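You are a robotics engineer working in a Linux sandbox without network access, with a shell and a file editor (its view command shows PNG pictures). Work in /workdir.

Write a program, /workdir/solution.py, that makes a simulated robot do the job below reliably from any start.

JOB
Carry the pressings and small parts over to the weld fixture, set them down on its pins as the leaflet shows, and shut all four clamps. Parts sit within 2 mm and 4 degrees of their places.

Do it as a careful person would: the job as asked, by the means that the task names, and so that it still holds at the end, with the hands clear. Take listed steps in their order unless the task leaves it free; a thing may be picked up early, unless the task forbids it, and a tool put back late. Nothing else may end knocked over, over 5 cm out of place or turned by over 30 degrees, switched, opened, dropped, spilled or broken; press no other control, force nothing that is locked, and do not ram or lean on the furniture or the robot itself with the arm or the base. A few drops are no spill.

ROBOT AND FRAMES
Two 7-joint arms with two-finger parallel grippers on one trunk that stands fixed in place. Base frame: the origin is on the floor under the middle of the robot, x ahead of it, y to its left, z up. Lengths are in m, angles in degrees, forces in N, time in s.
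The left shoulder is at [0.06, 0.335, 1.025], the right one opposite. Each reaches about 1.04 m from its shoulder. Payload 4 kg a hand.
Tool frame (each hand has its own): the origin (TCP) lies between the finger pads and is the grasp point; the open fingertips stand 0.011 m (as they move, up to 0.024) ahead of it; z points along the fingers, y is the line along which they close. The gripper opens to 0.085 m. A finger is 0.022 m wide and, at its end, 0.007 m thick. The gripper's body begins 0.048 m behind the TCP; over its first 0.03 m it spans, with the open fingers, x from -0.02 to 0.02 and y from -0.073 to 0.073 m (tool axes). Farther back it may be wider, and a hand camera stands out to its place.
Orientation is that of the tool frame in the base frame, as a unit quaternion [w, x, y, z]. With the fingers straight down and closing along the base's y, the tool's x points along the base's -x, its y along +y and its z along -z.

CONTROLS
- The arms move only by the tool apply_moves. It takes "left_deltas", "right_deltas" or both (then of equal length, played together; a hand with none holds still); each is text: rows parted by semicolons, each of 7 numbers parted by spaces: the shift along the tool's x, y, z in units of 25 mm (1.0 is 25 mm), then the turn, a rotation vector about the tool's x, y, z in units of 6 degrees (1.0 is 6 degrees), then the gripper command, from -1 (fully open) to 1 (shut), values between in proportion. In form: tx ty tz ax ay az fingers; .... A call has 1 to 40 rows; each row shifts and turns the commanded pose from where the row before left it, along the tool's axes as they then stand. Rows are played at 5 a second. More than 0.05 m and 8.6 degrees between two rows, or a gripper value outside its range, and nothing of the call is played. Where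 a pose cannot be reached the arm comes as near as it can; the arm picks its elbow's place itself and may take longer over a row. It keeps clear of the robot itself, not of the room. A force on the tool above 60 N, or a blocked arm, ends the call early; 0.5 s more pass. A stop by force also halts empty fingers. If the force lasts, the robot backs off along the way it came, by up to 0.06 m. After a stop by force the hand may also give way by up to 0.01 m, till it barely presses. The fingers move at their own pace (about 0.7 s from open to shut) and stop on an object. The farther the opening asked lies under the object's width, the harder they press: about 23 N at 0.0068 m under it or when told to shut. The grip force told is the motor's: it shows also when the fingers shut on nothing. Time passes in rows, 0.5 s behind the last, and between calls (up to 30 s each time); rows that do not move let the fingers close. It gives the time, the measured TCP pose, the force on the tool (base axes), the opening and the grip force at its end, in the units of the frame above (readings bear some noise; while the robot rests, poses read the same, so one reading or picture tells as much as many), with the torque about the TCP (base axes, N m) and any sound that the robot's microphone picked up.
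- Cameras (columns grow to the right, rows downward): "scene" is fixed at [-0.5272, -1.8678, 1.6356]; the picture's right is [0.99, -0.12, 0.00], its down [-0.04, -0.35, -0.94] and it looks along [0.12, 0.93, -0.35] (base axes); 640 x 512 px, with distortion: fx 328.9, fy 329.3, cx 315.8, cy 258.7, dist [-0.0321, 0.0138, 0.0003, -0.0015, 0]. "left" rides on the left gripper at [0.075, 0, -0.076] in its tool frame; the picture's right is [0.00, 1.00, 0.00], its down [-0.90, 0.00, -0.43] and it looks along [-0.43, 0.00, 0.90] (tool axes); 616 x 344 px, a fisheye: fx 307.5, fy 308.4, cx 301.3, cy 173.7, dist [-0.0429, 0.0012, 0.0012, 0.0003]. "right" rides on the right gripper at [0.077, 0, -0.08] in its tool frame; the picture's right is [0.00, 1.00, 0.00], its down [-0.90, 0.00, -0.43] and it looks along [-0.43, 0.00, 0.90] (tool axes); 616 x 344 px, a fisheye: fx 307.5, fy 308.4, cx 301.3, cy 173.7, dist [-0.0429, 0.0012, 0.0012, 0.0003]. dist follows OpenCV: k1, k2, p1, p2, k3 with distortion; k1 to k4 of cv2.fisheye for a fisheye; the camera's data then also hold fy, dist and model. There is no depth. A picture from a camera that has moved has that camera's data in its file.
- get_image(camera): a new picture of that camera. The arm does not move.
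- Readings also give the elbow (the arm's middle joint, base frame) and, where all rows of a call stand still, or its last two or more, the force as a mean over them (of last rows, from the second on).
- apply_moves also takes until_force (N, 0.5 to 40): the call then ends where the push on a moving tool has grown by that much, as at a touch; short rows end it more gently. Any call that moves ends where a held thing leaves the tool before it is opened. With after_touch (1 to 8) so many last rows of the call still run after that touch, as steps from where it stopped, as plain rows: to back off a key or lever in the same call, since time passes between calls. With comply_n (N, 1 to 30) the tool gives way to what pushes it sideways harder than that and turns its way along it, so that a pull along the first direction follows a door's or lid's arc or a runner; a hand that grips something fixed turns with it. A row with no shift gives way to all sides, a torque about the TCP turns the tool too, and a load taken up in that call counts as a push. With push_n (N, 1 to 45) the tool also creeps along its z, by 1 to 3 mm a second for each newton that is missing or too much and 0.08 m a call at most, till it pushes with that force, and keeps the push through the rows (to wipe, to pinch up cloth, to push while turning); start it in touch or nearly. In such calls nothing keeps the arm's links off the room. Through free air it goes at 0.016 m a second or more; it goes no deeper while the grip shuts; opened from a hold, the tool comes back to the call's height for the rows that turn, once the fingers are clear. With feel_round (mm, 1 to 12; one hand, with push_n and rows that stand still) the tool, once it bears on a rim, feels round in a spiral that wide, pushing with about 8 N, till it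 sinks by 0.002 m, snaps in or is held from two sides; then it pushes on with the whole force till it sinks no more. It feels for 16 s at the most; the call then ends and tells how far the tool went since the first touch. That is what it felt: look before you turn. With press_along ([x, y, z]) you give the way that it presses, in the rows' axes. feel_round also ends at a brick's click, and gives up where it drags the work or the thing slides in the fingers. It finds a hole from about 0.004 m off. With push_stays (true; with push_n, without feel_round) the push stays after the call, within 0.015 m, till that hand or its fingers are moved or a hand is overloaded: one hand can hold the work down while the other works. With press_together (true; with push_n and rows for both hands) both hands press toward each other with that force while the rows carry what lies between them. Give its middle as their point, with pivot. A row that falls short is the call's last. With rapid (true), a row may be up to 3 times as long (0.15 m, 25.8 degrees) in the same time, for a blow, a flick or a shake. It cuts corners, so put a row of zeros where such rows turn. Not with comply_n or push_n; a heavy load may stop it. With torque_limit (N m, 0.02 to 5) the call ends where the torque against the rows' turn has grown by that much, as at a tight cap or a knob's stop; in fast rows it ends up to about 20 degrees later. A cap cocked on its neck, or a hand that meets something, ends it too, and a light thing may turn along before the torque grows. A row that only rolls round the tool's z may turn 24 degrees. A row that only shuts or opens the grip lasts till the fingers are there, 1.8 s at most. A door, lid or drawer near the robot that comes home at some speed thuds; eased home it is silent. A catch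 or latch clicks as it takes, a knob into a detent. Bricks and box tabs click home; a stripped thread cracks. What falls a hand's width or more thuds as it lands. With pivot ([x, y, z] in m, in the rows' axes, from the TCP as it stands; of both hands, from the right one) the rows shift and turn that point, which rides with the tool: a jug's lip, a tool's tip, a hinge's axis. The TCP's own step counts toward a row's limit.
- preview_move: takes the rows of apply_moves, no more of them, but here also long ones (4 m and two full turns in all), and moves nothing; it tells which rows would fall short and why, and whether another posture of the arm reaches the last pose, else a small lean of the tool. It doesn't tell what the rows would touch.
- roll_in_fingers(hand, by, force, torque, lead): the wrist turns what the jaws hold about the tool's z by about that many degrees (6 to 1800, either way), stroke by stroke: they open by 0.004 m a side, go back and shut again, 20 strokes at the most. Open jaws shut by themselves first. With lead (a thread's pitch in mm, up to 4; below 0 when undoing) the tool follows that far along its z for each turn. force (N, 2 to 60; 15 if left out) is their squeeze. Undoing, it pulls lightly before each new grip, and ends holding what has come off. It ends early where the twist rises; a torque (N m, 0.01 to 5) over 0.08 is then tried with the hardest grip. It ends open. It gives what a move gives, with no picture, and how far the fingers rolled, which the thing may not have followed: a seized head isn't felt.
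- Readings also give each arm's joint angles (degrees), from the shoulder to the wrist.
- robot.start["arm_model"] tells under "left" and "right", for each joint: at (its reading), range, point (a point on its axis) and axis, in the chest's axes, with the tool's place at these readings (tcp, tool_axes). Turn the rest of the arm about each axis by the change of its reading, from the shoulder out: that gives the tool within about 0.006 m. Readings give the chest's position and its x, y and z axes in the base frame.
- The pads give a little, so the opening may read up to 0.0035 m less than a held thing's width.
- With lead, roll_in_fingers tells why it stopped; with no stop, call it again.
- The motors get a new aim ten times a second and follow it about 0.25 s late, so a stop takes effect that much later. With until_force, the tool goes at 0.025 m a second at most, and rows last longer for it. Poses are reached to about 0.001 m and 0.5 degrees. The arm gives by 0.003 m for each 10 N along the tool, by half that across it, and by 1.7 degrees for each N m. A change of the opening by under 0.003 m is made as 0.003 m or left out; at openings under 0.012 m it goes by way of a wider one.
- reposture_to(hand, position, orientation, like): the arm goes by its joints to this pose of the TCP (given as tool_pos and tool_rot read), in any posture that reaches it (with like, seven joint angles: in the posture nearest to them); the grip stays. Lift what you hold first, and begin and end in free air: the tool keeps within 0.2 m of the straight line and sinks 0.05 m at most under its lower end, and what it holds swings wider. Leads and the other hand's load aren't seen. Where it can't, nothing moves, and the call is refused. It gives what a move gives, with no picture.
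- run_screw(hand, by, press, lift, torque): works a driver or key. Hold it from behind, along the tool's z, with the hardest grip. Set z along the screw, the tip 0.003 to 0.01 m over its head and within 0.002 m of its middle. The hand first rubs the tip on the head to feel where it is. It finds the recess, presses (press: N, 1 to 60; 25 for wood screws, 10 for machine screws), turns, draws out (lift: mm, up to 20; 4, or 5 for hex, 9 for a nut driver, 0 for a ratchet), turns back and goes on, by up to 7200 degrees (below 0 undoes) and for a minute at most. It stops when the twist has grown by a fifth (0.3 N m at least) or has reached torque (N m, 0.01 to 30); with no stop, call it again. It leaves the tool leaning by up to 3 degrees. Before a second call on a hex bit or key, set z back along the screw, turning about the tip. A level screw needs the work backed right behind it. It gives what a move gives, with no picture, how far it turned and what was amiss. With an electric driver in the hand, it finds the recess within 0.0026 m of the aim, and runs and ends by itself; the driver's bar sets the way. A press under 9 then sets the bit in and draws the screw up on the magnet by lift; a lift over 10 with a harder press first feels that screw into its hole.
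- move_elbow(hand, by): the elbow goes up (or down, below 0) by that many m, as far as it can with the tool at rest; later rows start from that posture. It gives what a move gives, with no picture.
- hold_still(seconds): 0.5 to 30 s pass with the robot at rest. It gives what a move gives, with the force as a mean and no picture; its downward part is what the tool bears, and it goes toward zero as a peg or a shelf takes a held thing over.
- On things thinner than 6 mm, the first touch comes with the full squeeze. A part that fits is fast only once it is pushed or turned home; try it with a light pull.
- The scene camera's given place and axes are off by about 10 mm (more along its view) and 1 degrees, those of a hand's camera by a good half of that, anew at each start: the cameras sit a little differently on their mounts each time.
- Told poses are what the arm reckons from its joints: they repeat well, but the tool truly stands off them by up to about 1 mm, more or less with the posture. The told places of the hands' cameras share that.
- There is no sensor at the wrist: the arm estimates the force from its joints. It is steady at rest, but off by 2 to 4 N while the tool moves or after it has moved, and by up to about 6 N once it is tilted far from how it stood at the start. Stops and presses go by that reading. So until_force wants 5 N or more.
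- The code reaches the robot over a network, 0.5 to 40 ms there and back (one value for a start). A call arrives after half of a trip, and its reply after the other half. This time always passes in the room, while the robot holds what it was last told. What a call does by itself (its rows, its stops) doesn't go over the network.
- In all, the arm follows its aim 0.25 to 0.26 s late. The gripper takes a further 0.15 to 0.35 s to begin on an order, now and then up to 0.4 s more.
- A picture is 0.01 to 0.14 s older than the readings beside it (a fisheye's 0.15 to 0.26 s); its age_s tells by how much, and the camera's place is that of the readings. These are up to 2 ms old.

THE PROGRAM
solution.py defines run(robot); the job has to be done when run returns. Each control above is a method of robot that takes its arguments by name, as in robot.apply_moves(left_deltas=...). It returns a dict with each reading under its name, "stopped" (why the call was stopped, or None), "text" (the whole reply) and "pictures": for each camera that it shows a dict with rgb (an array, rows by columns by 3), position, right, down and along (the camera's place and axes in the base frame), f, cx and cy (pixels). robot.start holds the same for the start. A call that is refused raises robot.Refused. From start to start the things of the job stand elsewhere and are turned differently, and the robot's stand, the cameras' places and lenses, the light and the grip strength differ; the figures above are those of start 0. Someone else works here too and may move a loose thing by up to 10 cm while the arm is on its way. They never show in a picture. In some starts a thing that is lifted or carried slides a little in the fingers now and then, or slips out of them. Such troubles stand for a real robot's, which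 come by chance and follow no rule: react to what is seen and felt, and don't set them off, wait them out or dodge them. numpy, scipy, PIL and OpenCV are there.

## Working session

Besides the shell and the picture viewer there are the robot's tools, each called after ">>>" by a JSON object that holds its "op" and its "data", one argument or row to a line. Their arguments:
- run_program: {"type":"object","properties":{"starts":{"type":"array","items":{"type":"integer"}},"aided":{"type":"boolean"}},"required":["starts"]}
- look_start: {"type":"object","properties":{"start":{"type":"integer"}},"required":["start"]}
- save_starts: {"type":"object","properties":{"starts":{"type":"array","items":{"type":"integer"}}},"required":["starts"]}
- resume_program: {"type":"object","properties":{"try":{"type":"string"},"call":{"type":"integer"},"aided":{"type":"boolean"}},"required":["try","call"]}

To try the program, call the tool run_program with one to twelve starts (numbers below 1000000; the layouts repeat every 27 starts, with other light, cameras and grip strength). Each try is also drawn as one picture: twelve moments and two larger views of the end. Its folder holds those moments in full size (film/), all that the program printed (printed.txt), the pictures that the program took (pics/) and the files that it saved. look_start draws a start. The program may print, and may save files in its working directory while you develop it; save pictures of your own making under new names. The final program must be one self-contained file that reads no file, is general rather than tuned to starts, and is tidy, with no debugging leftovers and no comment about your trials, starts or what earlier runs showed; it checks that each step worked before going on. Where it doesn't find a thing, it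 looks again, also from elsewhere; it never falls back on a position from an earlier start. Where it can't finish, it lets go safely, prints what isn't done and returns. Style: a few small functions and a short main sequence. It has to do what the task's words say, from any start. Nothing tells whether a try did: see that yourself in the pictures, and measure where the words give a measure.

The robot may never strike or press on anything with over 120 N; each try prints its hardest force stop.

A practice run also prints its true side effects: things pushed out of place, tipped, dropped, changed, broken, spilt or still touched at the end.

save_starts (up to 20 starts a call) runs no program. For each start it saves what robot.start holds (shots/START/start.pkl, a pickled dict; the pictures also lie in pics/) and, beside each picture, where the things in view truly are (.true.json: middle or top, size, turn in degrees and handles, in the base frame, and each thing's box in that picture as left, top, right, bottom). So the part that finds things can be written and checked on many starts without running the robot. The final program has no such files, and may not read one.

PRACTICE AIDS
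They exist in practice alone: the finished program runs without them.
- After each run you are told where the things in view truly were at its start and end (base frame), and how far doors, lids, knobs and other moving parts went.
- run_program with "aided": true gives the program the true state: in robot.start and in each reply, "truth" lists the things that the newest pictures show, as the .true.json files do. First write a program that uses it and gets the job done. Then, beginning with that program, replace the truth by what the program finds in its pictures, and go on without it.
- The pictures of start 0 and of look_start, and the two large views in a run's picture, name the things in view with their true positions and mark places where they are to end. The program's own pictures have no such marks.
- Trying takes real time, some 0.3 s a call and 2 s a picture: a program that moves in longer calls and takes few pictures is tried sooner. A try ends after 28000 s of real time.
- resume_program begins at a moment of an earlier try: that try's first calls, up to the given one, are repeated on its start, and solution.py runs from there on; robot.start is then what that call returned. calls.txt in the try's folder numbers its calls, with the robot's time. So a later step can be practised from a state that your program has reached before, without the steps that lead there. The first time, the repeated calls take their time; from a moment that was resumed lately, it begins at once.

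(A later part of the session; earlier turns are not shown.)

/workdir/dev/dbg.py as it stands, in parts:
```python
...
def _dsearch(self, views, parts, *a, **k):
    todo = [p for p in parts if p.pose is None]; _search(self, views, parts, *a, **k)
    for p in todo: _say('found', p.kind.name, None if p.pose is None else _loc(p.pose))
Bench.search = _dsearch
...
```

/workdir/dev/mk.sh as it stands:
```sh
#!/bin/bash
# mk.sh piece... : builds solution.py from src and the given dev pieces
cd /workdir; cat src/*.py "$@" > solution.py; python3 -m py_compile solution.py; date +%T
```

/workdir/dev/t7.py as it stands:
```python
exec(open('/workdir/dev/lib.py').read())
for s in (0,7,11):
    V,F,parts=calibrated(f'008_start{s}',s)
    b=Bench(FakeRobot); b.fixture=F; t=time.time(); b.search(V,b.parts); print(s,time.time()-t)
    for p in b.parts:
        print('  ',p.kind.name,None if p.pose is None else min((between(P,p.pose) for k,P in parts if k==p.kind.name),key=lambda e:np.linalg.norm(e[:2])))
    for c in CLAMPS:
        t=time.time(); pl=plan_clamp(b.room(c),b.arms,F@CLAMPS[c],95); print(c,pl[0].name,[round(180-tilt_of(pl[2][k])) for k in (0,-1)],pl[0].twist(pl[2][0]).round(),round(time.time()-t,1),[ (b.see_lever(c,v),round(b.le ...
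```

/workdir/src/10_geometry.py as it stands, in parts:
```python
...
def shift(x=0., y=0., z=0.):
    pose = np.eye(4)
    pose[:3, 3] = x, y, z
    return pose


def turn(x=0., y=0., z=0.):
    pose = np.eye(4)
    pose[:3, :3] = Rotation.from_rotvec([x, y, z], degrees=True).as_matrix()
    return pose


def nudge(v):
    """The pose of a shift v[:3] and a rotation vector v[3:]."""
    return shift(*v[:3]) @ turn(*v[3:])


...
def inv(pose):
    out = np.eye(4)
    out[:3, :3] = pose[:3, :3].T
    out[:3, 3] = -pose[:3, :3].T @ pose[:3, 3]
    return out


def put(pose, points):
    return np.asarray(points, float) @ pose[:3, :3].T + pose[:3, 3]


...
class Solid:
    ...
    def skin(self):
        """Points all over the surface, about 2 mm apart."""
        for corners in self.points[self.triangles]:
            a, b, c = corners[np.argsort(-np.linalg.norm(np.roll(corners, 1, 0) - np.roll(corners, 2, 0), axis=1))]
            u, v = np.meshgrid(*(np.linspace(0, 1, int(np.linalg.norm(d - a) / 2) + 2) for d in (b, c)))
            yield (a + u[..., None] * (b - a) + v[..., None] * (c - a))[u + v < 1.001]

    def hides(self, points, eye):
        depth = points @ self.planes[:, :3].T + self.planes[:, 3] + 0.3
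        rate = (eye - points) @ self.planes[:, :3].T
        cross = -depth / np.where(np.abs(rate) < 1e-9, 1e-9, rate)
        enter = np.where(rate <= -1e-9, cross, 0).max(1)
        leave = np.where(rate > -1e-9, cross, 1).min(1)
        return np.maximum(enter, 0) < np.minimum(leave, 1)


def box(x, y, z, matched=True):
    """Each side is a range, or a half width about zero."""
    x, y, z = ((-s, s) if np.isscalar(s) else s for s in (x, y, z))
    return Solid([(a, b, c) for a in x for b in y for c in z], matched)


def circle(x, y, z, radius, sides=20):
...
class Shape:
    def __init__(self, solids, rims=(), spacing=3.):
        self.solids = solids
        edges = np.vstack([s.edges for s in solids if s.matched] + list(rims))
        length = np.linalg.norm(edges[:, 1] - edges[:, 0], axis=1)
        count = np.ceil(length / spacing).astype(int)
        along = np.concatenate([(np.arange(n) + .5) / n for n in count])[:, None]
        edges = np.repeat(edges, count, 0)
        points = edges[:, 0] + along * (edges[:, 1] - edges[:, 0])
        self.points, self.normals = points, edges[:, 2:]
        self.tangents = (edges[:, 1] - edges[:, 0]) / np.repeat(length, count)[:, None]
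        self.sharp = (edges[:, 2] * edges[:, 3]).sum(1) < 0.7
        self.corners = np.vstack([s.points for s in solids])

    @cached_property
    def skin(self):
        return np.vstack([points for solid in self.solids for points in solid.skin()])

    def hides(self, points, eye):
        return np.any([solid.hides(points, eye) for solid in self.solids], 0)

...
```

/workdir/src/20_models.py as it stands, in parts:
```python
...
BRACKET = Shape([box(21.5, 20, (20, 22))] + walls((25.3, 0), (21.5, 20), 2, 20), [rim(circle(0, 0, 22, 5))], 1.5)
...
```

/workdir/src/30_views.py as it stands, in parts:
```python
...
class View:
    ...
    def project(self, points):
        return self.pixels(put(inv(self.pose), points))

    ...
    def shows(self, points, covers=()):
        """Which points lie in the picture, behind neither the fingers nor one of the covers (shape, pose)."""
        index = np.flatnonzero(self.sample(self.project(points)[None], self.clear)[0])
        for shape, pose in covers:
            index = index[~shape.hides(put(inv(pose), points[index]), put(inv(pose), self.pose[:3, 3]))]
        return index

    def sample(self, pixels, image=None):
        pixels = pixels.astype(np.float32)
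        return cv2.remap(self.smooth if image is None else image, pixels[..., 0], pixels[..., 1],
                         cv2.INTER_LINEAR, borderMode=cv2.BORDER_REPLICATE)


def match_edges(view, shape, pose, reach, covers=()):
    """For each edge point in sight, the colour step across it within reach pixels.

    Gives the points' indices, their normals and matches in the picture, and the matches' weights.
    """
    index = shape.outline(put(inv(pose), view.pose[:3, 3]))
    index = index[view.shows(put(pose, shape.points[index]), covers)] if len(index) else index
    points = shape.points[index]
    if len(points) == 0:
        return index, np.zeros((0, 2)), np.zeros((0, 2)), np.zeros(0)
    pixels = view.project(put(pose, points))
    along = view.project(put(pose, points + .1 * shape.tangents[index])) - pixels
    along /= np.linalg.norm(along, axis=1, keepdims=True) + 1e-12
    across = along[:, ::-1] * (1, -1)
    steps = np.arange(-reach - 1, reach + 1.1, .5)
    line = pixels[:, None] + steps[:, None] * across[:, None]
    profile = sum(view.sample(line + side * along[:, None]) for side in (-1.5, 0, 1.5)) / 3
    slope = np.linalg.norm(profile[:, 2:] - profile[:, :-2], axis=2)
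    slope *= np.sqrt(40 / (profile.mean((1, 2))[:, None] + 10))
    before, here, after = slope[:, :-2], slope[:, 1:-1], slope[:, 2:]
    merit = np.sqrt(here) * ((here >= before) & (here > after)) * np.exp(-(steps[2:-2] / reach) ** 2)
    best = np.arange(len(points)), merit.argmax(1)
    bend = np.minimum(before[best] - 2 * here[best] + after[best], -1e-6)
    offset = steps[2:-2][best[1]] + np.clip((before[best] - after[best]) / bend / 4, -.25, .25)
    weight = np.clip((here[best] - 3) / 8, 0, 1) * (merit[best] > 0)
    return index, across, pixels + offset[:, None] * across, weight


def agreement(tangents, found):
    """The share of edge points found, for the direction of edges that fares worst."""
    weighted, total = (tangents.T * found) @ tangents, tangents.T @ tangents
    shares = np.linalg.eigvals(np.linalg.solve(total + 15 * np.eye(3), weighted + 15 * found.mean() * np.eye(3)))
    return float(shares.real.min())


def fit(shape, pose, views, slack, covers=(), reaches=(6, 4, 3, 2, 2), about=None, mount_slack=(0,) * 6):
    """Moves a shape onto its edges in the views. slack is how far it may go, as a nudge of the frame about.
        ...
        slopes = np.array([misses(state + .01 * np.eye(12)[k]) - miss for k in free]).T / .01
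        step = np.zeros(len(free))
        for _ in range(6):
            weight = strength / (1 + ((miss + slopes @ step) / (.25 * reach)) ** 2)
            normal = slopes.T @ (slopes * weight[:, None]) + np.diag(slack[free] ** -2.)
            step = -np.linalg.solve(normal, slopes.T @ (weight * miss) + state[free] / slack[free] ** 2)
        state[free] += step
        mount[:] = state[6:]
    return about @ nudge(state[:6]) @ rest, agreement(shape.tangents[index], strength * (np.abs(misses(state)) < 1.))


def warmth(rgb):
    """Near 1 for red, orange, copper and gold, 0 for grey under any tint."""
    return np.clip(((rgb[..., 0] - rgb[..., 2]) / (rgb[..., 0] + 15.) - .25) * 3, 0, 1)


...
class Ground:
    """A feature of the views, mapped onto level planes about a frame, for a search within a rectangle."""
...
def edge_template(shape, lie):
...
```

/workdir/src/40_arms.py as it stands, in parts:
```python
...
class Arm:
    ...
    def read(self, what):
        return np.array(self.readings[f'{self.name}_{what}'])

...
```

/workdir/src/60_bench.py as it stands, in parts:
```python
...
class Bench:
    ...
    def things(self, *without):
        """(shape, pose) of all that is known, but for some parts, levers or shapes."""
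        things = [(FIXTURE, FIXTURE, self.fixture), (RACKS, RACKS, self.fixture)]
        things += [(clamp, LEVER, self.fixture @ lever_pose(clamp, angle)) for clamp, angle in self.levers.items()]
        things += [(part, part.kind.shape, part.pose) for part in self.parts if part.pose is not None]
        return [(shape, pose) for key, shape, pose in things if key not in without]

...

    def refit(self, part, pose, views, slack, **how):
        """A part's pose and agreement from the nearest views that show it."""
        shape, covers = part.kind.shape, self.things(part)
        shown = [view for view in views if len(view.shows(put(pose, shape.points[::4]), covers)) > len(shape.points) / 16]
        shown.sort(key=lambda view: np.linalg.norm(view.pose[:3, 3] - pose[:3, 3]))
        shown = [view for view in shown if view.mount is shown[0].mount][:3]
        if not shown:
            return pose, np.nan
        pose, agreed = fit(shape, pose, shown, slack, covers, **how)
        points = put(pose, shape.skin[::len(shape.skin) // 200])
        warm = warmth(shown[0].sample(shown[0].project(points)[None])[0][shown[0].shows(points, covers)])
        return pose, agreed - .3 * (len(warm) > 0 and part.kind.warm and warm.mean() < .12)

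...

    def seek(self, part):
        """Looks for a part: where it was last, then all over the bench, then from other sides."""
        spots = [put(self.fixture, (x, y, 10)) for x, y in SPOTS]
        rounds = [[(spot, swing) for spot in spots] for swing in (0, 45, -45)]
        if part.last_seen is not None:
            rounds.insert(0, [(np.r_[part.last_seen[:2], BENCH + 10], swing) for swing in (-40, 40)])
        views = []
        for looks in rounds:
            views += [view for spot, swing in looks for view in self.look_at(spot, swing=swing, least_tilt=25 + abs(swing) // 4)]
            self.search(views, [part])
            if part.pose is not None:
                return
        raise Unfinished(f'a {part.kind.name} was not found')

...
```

View /tmp/m.png

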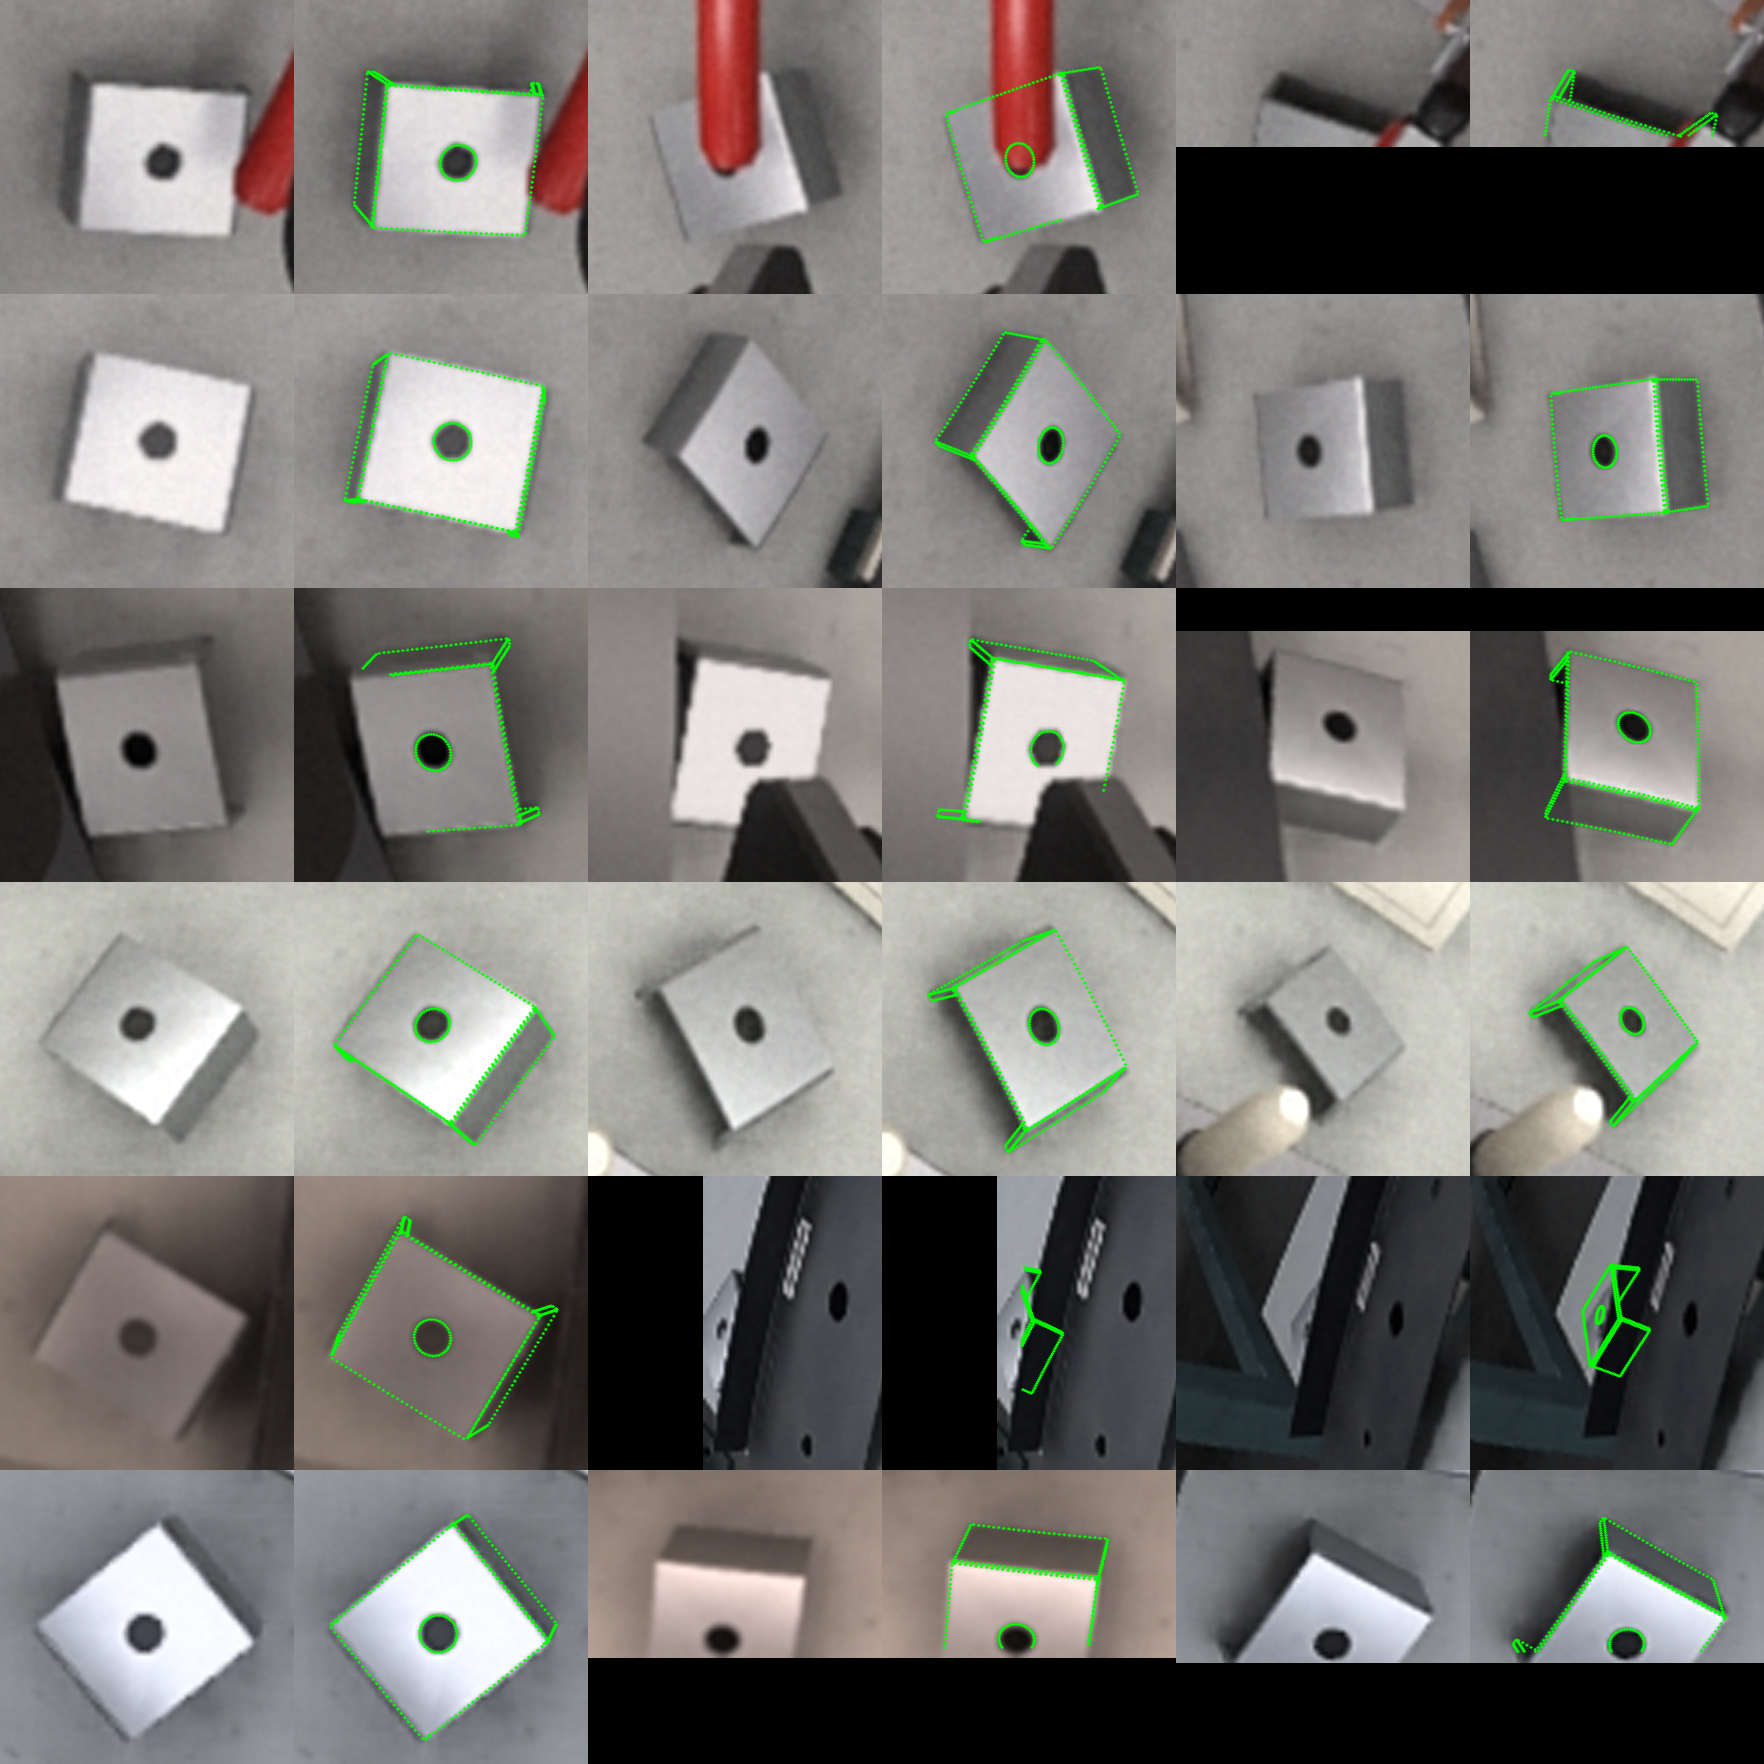

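```bash
cd /workdir && python3 - <<'EOF'
s=open('src/10_geometry.py').read()
s=s.replace('''    def hides(self, points, eye):
        return np.any([solid.hides(points, eye) for solid in self.solids], 0)
''','''    def hides(self, points, eye):
        hidden = np.zeros(len(points), bool)
        if len(points):
            middle = points.mean(0)
            sight, spread = eye - middle, np.linalg.norm(points - middle, axis=1).max()
            along = np.clip((self.middles - middle) @ sight / (sight @ sight), 0, 1)
            near = np.linalg.norm(self.middles - middle - along[:, None] * sight, axis=1) < self.radii + spread
            for k in np.flatnonzero(near):
                hidden |= self.solids[k].hides(points, eye)
        return hidden

    def holds(self, points):
        """Which points lie well inside."""
        return np.any([(points @ s.planes[:, :3].T + s.planes[:, 3]).max(1) < -1 for s in self.solids], 0)
''')
s=s.replace('''        self.corners = np.vstack([s.points for s in solids])
''','''        self.corners = np.vstack([s.points for s in solids])
        self.middles = np.array([s.points.mean(0) for s in solids])
        self.radii = np.array([np.linalg.norm(s.points - s.points.mean(0), axis=1).max() for s in solids])
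''')
open('src/10_geometry.py','w').write(s)
s=open('src/30_views.py').read()
s=s.replace('''    """The share of edge points found, for the direction of edges that fares worst."""''','''    """The share of edge points found, for the level direction of edges that fares worst."""''')
s=s.replace("15 * np.eye(3), weighted + 15 * found.mean() * np.eye(3)","15 * np.eye(2), weighted + 15 * found.mean() * np.eye(2)")
s=s.replace('''    return about @ nudge(state[:6]) @ rest, agreement(shape.tangents[index], strength''','''    pose = about @ nudge(state[:6]) @ rest
    return pose, agreement(shape.tangents[index] @ pose[:2, :3].T, strength''')
s=s.replace('''    index = index[view.shows(put(pose, shape.points[index]), covers)] if len(index) else index''','''    index = index[view.shows(put(pose, shape.points[index]), covers)]''')
s=s.replace("        index = np.flatnonzero(self.sample(self.project(points)[None], self.clear)[0])","        index = np.flatnonzero(self.sample(self.project(points)[None], self.clear)[0] if len(points) else [])")
open('src/30_views.py','w').write(s)
s=open('src/60_bench.py').read()
a=s.index('    def refit'); b=s.index('    def seek')
s=s[:a]+'''    def refit(self, part, pose, views, slack):
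        """A part's pose and agreement from the views that show it best."""
        shape, covers = part.kind.shape, self.things(part)
        points = put(pose, shape.skin[::len(shape.skin) // 150])
        shown = [view.shows(points, covers) for view in views]
        worth = np.array([len(k) ** 2 / np.linalg.norm(view.pose[:3, 3] - pose[:3, 3]) ** 3 * (len(k) > len(points) / 5)
                          for view, k in zip(views, shown)])
        if not worth.any():
            return pose, np.nan
        first = worth.argmax()
        best = [k for k in np.argsort(-worth) if views[k].mount is views[first].mount and worth[k] > worth[first] / 4][:3]
        pose, agreed = fit(shape, pose, [views[k] for k in best], slack, covers)
        if len(best) > 1:
            each = [fit(shape, pose, [views[k]], (1, 1, 0, 0, 0, 0), covers, (3, 2))[1] for k in best]
            agreed = np.average(np.nan_to_num(each), weights=worth[best])
        warm = warmth(views[first].sample(views[first].project(points[shown[first]])[None])).mean()
        return pose, agreed - .3 * (part.kind.warm and warm < .12)

    def taken(self, pose, part):
        """Whether a part at a pose would lie in something else."""
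        points = put(pose, part.kind.shape.points)
        inside = np.any([shape.holds(put(inv(at), points)) for shape, at in self.things(part)], 0)
        return inside.mean() > .15 or any(
            np.linalg.norm(put(other.pose, other.kind.shape.points).mean(0) - points.mean(0)) < 14
            for other in self.parts if other.pose is not None and other.seat is None)

    def search(self, views, parts):
        """Looks in the views for those of the parts whose place isn't known."""
        ground = Ground(views, edge_directions, self.fixture @ shift(x=-20), (220, 580), 2, 170)
        for part in (part for part in parts if part.pose is None):
            kind, best = part.kind, (.42, None)
            size = np.ptp(kind.shape.corners, axis=0).max()
            slack = (5, 5, 8, 5, 5, 5) if len(kind.lies) > 1 else (5, 5, 0, 0, 0, 5)
            for lie in kind.lies:
                yaws = np.arange(0, kind.period, min(15, 600 / size))
                for score, guess in ground.search(edge_template(kind.shape, lie), yaws, 3 if size > 100 else 14, 15):
                    if score > best[0] - .2 and not self.taken(guess @ lie, part):
                        for mistaken in (0, 90)[:1 + (kind.shape is BRACKET)]:
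                            pose, agreed = self.refit(part, guess @ lie @ turn(z=mistaken), views, slack)
                            best = ((score + agreed) / 2, pose) if (score + agreed) / 2 > best[0] else best
                if best[0] > .55:
                    break
            part.pose, part.merit = best[1], best[0]

'''+s[b:]
open('src/60_bench.py','w').write(s)
EOF
sed -i "s/None if p.pose is None else _loc(p.pose))/None if p.pose is None else _loc(p.pose), round(getattr(p, 'merit', 0), 2))/" dev/dbg.py
sed -i "/for c in CLAMPS/,\$d; s/print('  ',p.kind.name,/print('  ',p.kind.name,round(p.merit,2),/" dev/t7.py; python3 dev/t7.py
```

```text
0 12.43840217590332
   floor pressing 0.7 [-1.59  1.98  0.03  0.35 -0.79 -0.03]
   channel 0.75 [0.47 2.29 0.   0.   0.   0.91]
   crush tube 0.83 [-1.31 -1.36  0.    0.    0.   27.56]
   crush tube 0.57 [ -1.98   1.2    0.     0.     0.   -47.43]
   cross member 0.68 [-1.16  3.08 -0.57  0.45 -0.43  0.19]
   seat bracket 0.7 [-2.14  0.99  0.    0.    0.    0.25]
   seat bracket 0.68 [  2.49  -1.36   0.     0.     0.   179.59]
   weld nut 0.75 [  2.05   1.96  -0.5    0.     0.   178.12]
   weld nut 0.69 [ -1.98   1.23  -0.5    0.     0.   -59.38]
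7 11.691088676452637
   floor pressing 0.76 [-1.04  2.18 -0.46  0.24 -0.72  0.38]
   channel 0.69 [  -1.87   -1.69    0.     -0.     -0.   -179.18]
   crush tube 0.84 [  1.93  -0.56   0.     0.     0.   142.87]
   crush tube 0.83 [ 1.91 -1.85  0.    0.    0.   95.21]
   cross member 0.73 [0.24 1.83 0.63 0.43 0.67 0.08]
   seat bracket 0.7 [  -2.4    -1.17    0.     -0.     -0.   -179.53]
   seat bracket 0.66 [-1.49  1.5   0.    0.    0.   -0.29]
   weld nut 0.76 [  0.04  -1.14  -0.5    0.     0.   117.56]
   weld nut 0.68 [-1.09 -2.69 -0.5   0.    0.   56.18]
11 32.83656620979309
   floor pressing 0.53 [  0.25  -0.12   0.25 -10.39  -0.33  -0.17]
   channel 0.66 [ 0.37  3.14  0.    0.    0.   -0.12]
   crush tube 0.86 [ -0.76   2.27   0.     0.     0.   -32.4 ]
   crush tube 0.69 [  0.77  -1.34   0.     0.     0.   166.77]
   cross member 0.78 [0.54 3.24 0.48 0.29 0.44 0.2 ]
   seat bracket 0.69 [ -1.74  -2.43   0.     0.     0.   179.76]
   seat bracket 0.64 [-0.58  1.6   0.    0.    0.    0.1 ]
   weld nut 0.74 [-2.71 -2.11 -0.5   0.    0.   56.99]
   weld nut 0.64 [  3.14  -0.21  -0.5    0.     0.   176.81]
```

```bash
cd /workdir && dev/mk.sh dev/dbg.py && wc -l solution.py
```

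```text
03:33:37
1131 solution.py
```

>>> {"op": "run_program", "data": {
  "starts": [2,7]
}}

```text
start 2: the program crashed; ended at 19 s after 6 calls; force stops 0; side effects: none; picture: runs/010_start2/film.png
truly, at the start (base frame, m): black floor pressing middle [0.715, 0.37, 0.777], turned 0.0 degrees; silver reinforcement channel middle [0.541, -0.354, 0.748], turned -91.0 degrees; black cross member middle [0.715, -0.405, 0.779], turned 0.0 degrees; gold crush tube middle [0.6, 0.28, 0.753], turned -147.0 degrees; silver seat bracket middle [0.813, 0.482, 0.751], turned -105.0 degrees; coppered weld nut middle [0.524, 0.366, 0.747], turned 34.0 degrees; gold crush tube middle [0.547, 0.231, 0.753], turned 155.0 degrees; silver seat bracket middle [0.618, -0.273, 0.751], turned 170.0 degrees; coppered weld nut middle [0.54, -0.212, 0.747], turned 115.0 degrees; right front clamp lever middle [0.6, -0.128, 0.805], turned to 95.0 degrees (shut 0.0, open 95.0); left front clamp lever middle [0.6, 0.088, 0.805], turned to 95.0 degrees (shut 0.0, open 95.0); right end clamp lever middle [0.715, -0.223, 0.835], turned to 95.0 degrees (shut 0.0, open 95.0); left end clamp lever middle [0.715, 0.183, 0.835], turned to 95.0 degrees (shut 0.0, open 95.0)
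truly, at the end (base frame, m): black floor pressing middle [0.715, 0.37, 0.777], turned 0.0 degrees; silver reinforcement channel middle [0.541, -0.354, 0.748], turned -91.0 degrees; black cross member middle [0.715, -0.405, 0.779], turned 0.0 degrees; gold crush tube middle [0.6, 0.28, 0.753], turned -147.0 degrees; coppered weld nut middle [0.524, 0.366, 0.747], turned 34.0 degrees; gold crush tube middle [0.547, 0.231, 0.753], turned 155.0 degrees; silver seat bracket middle [0.618, -0.273, 0.751], turned 170.0 degrees; coppered weld nut middle [0.54, -0.212, 0.747], turned 115.0 degrees
truly, parts that move: right front clamp lever turns from 0 (shut) to 95 (open) degrees: 95 at the start, 95 to 95 on the way, 95 at the end; left front clamp lever turns from 0 (shut) to 95 (open) degrees: 95 at the start, 95 to 95 on the way, 95 at the end; right end clamp lever turns from 0 (shut) to 95 (open) degrees: 95 at the start, 95 to 95 on the way, 95 at the end; left end clamp lever turns from 0 (shut) to 95 (open) degrees: 95 at the start, 95 to 95 on the way, 95 at the end
Traceback (most recent call last):
  File "solution.py", line 1060, in run
    bench.explore()
    ~~~~~~~~~~~~~^^
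  File "solution.py", line 832, in explore
    self.use(None)
    ~~~~~~~~^^^^^^
  File "solution.py", line 796, in use
    arm.parked = False
    ^^^^^^^^^^
AttributeError: 'NoneType' object has no attribute 'parked' and no __dict__ for setting new attributes

start 7: the program crashed; ended at 19 s after 6 calls; force stops 0; side effects: none; picture: runs/010_start7/film.png
truly, at the start (base frame, m): black floor pressing middle [0.682, 0.335, 0.777], turned 5.0 degrees; silver reinforcement channel middle [0.65, -0.556, 0.748], turned -179.0 degrees; black cross member middle [0.715, -0.455, 0.779], turned 0.0 degrees; gold crush tube middle [0.632, 0.213, 0.753], turned 124.0 degrees; silver seat bracket middle [0.72, 0.258, 0.751], turned -95.0 degrees; coppered weld nut middle [0.573, -0.055, 0.747], turned 166.0 degrees; gold crush tube middle [0.541, 0.017, 0.753], turned 173.0 degrees; silver seat bracket middle [0.857, -0.23, 0.751], turned -33.0 degrees; coppered weld nut middle [0.594, 0.0, 0.747], turned -123.0 degrees; right front clamp lever middle [0.6, -0.178, 0.805], turned to 95.0 degrees (shut 0.0, open 95.0); left front clamp lever middle [0.6, 0.038, 0.805], turned to 95.0 degrees (shut 0.0, open 95.0); left end clamp lever middle [0.715, 0.133, 0.835], turned to 95.0 degrees (shut 0.0, open 95.0); right end clamp lever middle [0.715, -0.273, 0.835], turned to 95.0 degrees (shut 0.0, open 95.0)
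truly, at the end (base frame, m): black floor pressing middle [0.682, 0.335, 0.777], turned 5.0 degrees; silver reinforcement channel middle [0.65, -0.556, 0.748], turned -179.0 degrees; black cross member middle [0.715, -0.455, 0.779], turned 0.0 degrees; gold crush tube middle [0.632, 0.213, 0.753], turned 124.0 degrees; silver seat bracket middle [0.72, 0.258, 0.751], turned -95.0 degrees; coppered weld nut middle [0.573, -0.055, 0.747], turned 166.0 degrees; gold crush tube middle [0.541, 0.017, 0.753], turned 173.0 degrees; silver seat bracket middle [0.857, -0.23, 0.751], turned -33.0 degrees; coppered weld nut middle [0.594, 0.0, 0.747], turned -123.0 degrees
truly, parts that move: right front clamp lever turns from 0 (shut) to 95 (open) degrees: 95 at the start, 95 to 95 on the way, 95 at the end; left front clamp lever turns from 0 (shut) to 95 (open) degrees: 95 at the start, 95 to 95 on the way, 95 at the end; left end clamp lever turns from 0 (shut) to 95 (open) degrees: 95 at the start, 95 to 95 on the way, 95 at the end; right end clamp lever turns from 0 (shut) to 95 (open) degrees: 95 at the start, 95 to 95 on the way, 95 at the end
Traceback (most recent call last):
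  File "solution.py", line 1060, in run
    bench.explore()
    ~~~~~~~~~~~~~^^
  File "solution.py", line 832, in explore
    self.use(None)
    ~~~~~~~~^^^^^^
  File "solution.py", line 796, in use
    arm.parked = False
    ^^^^^^^^^^
AttributeError: 'NoneType' object has no attribute 'parked' and no __dict__ for setting new attributes
```

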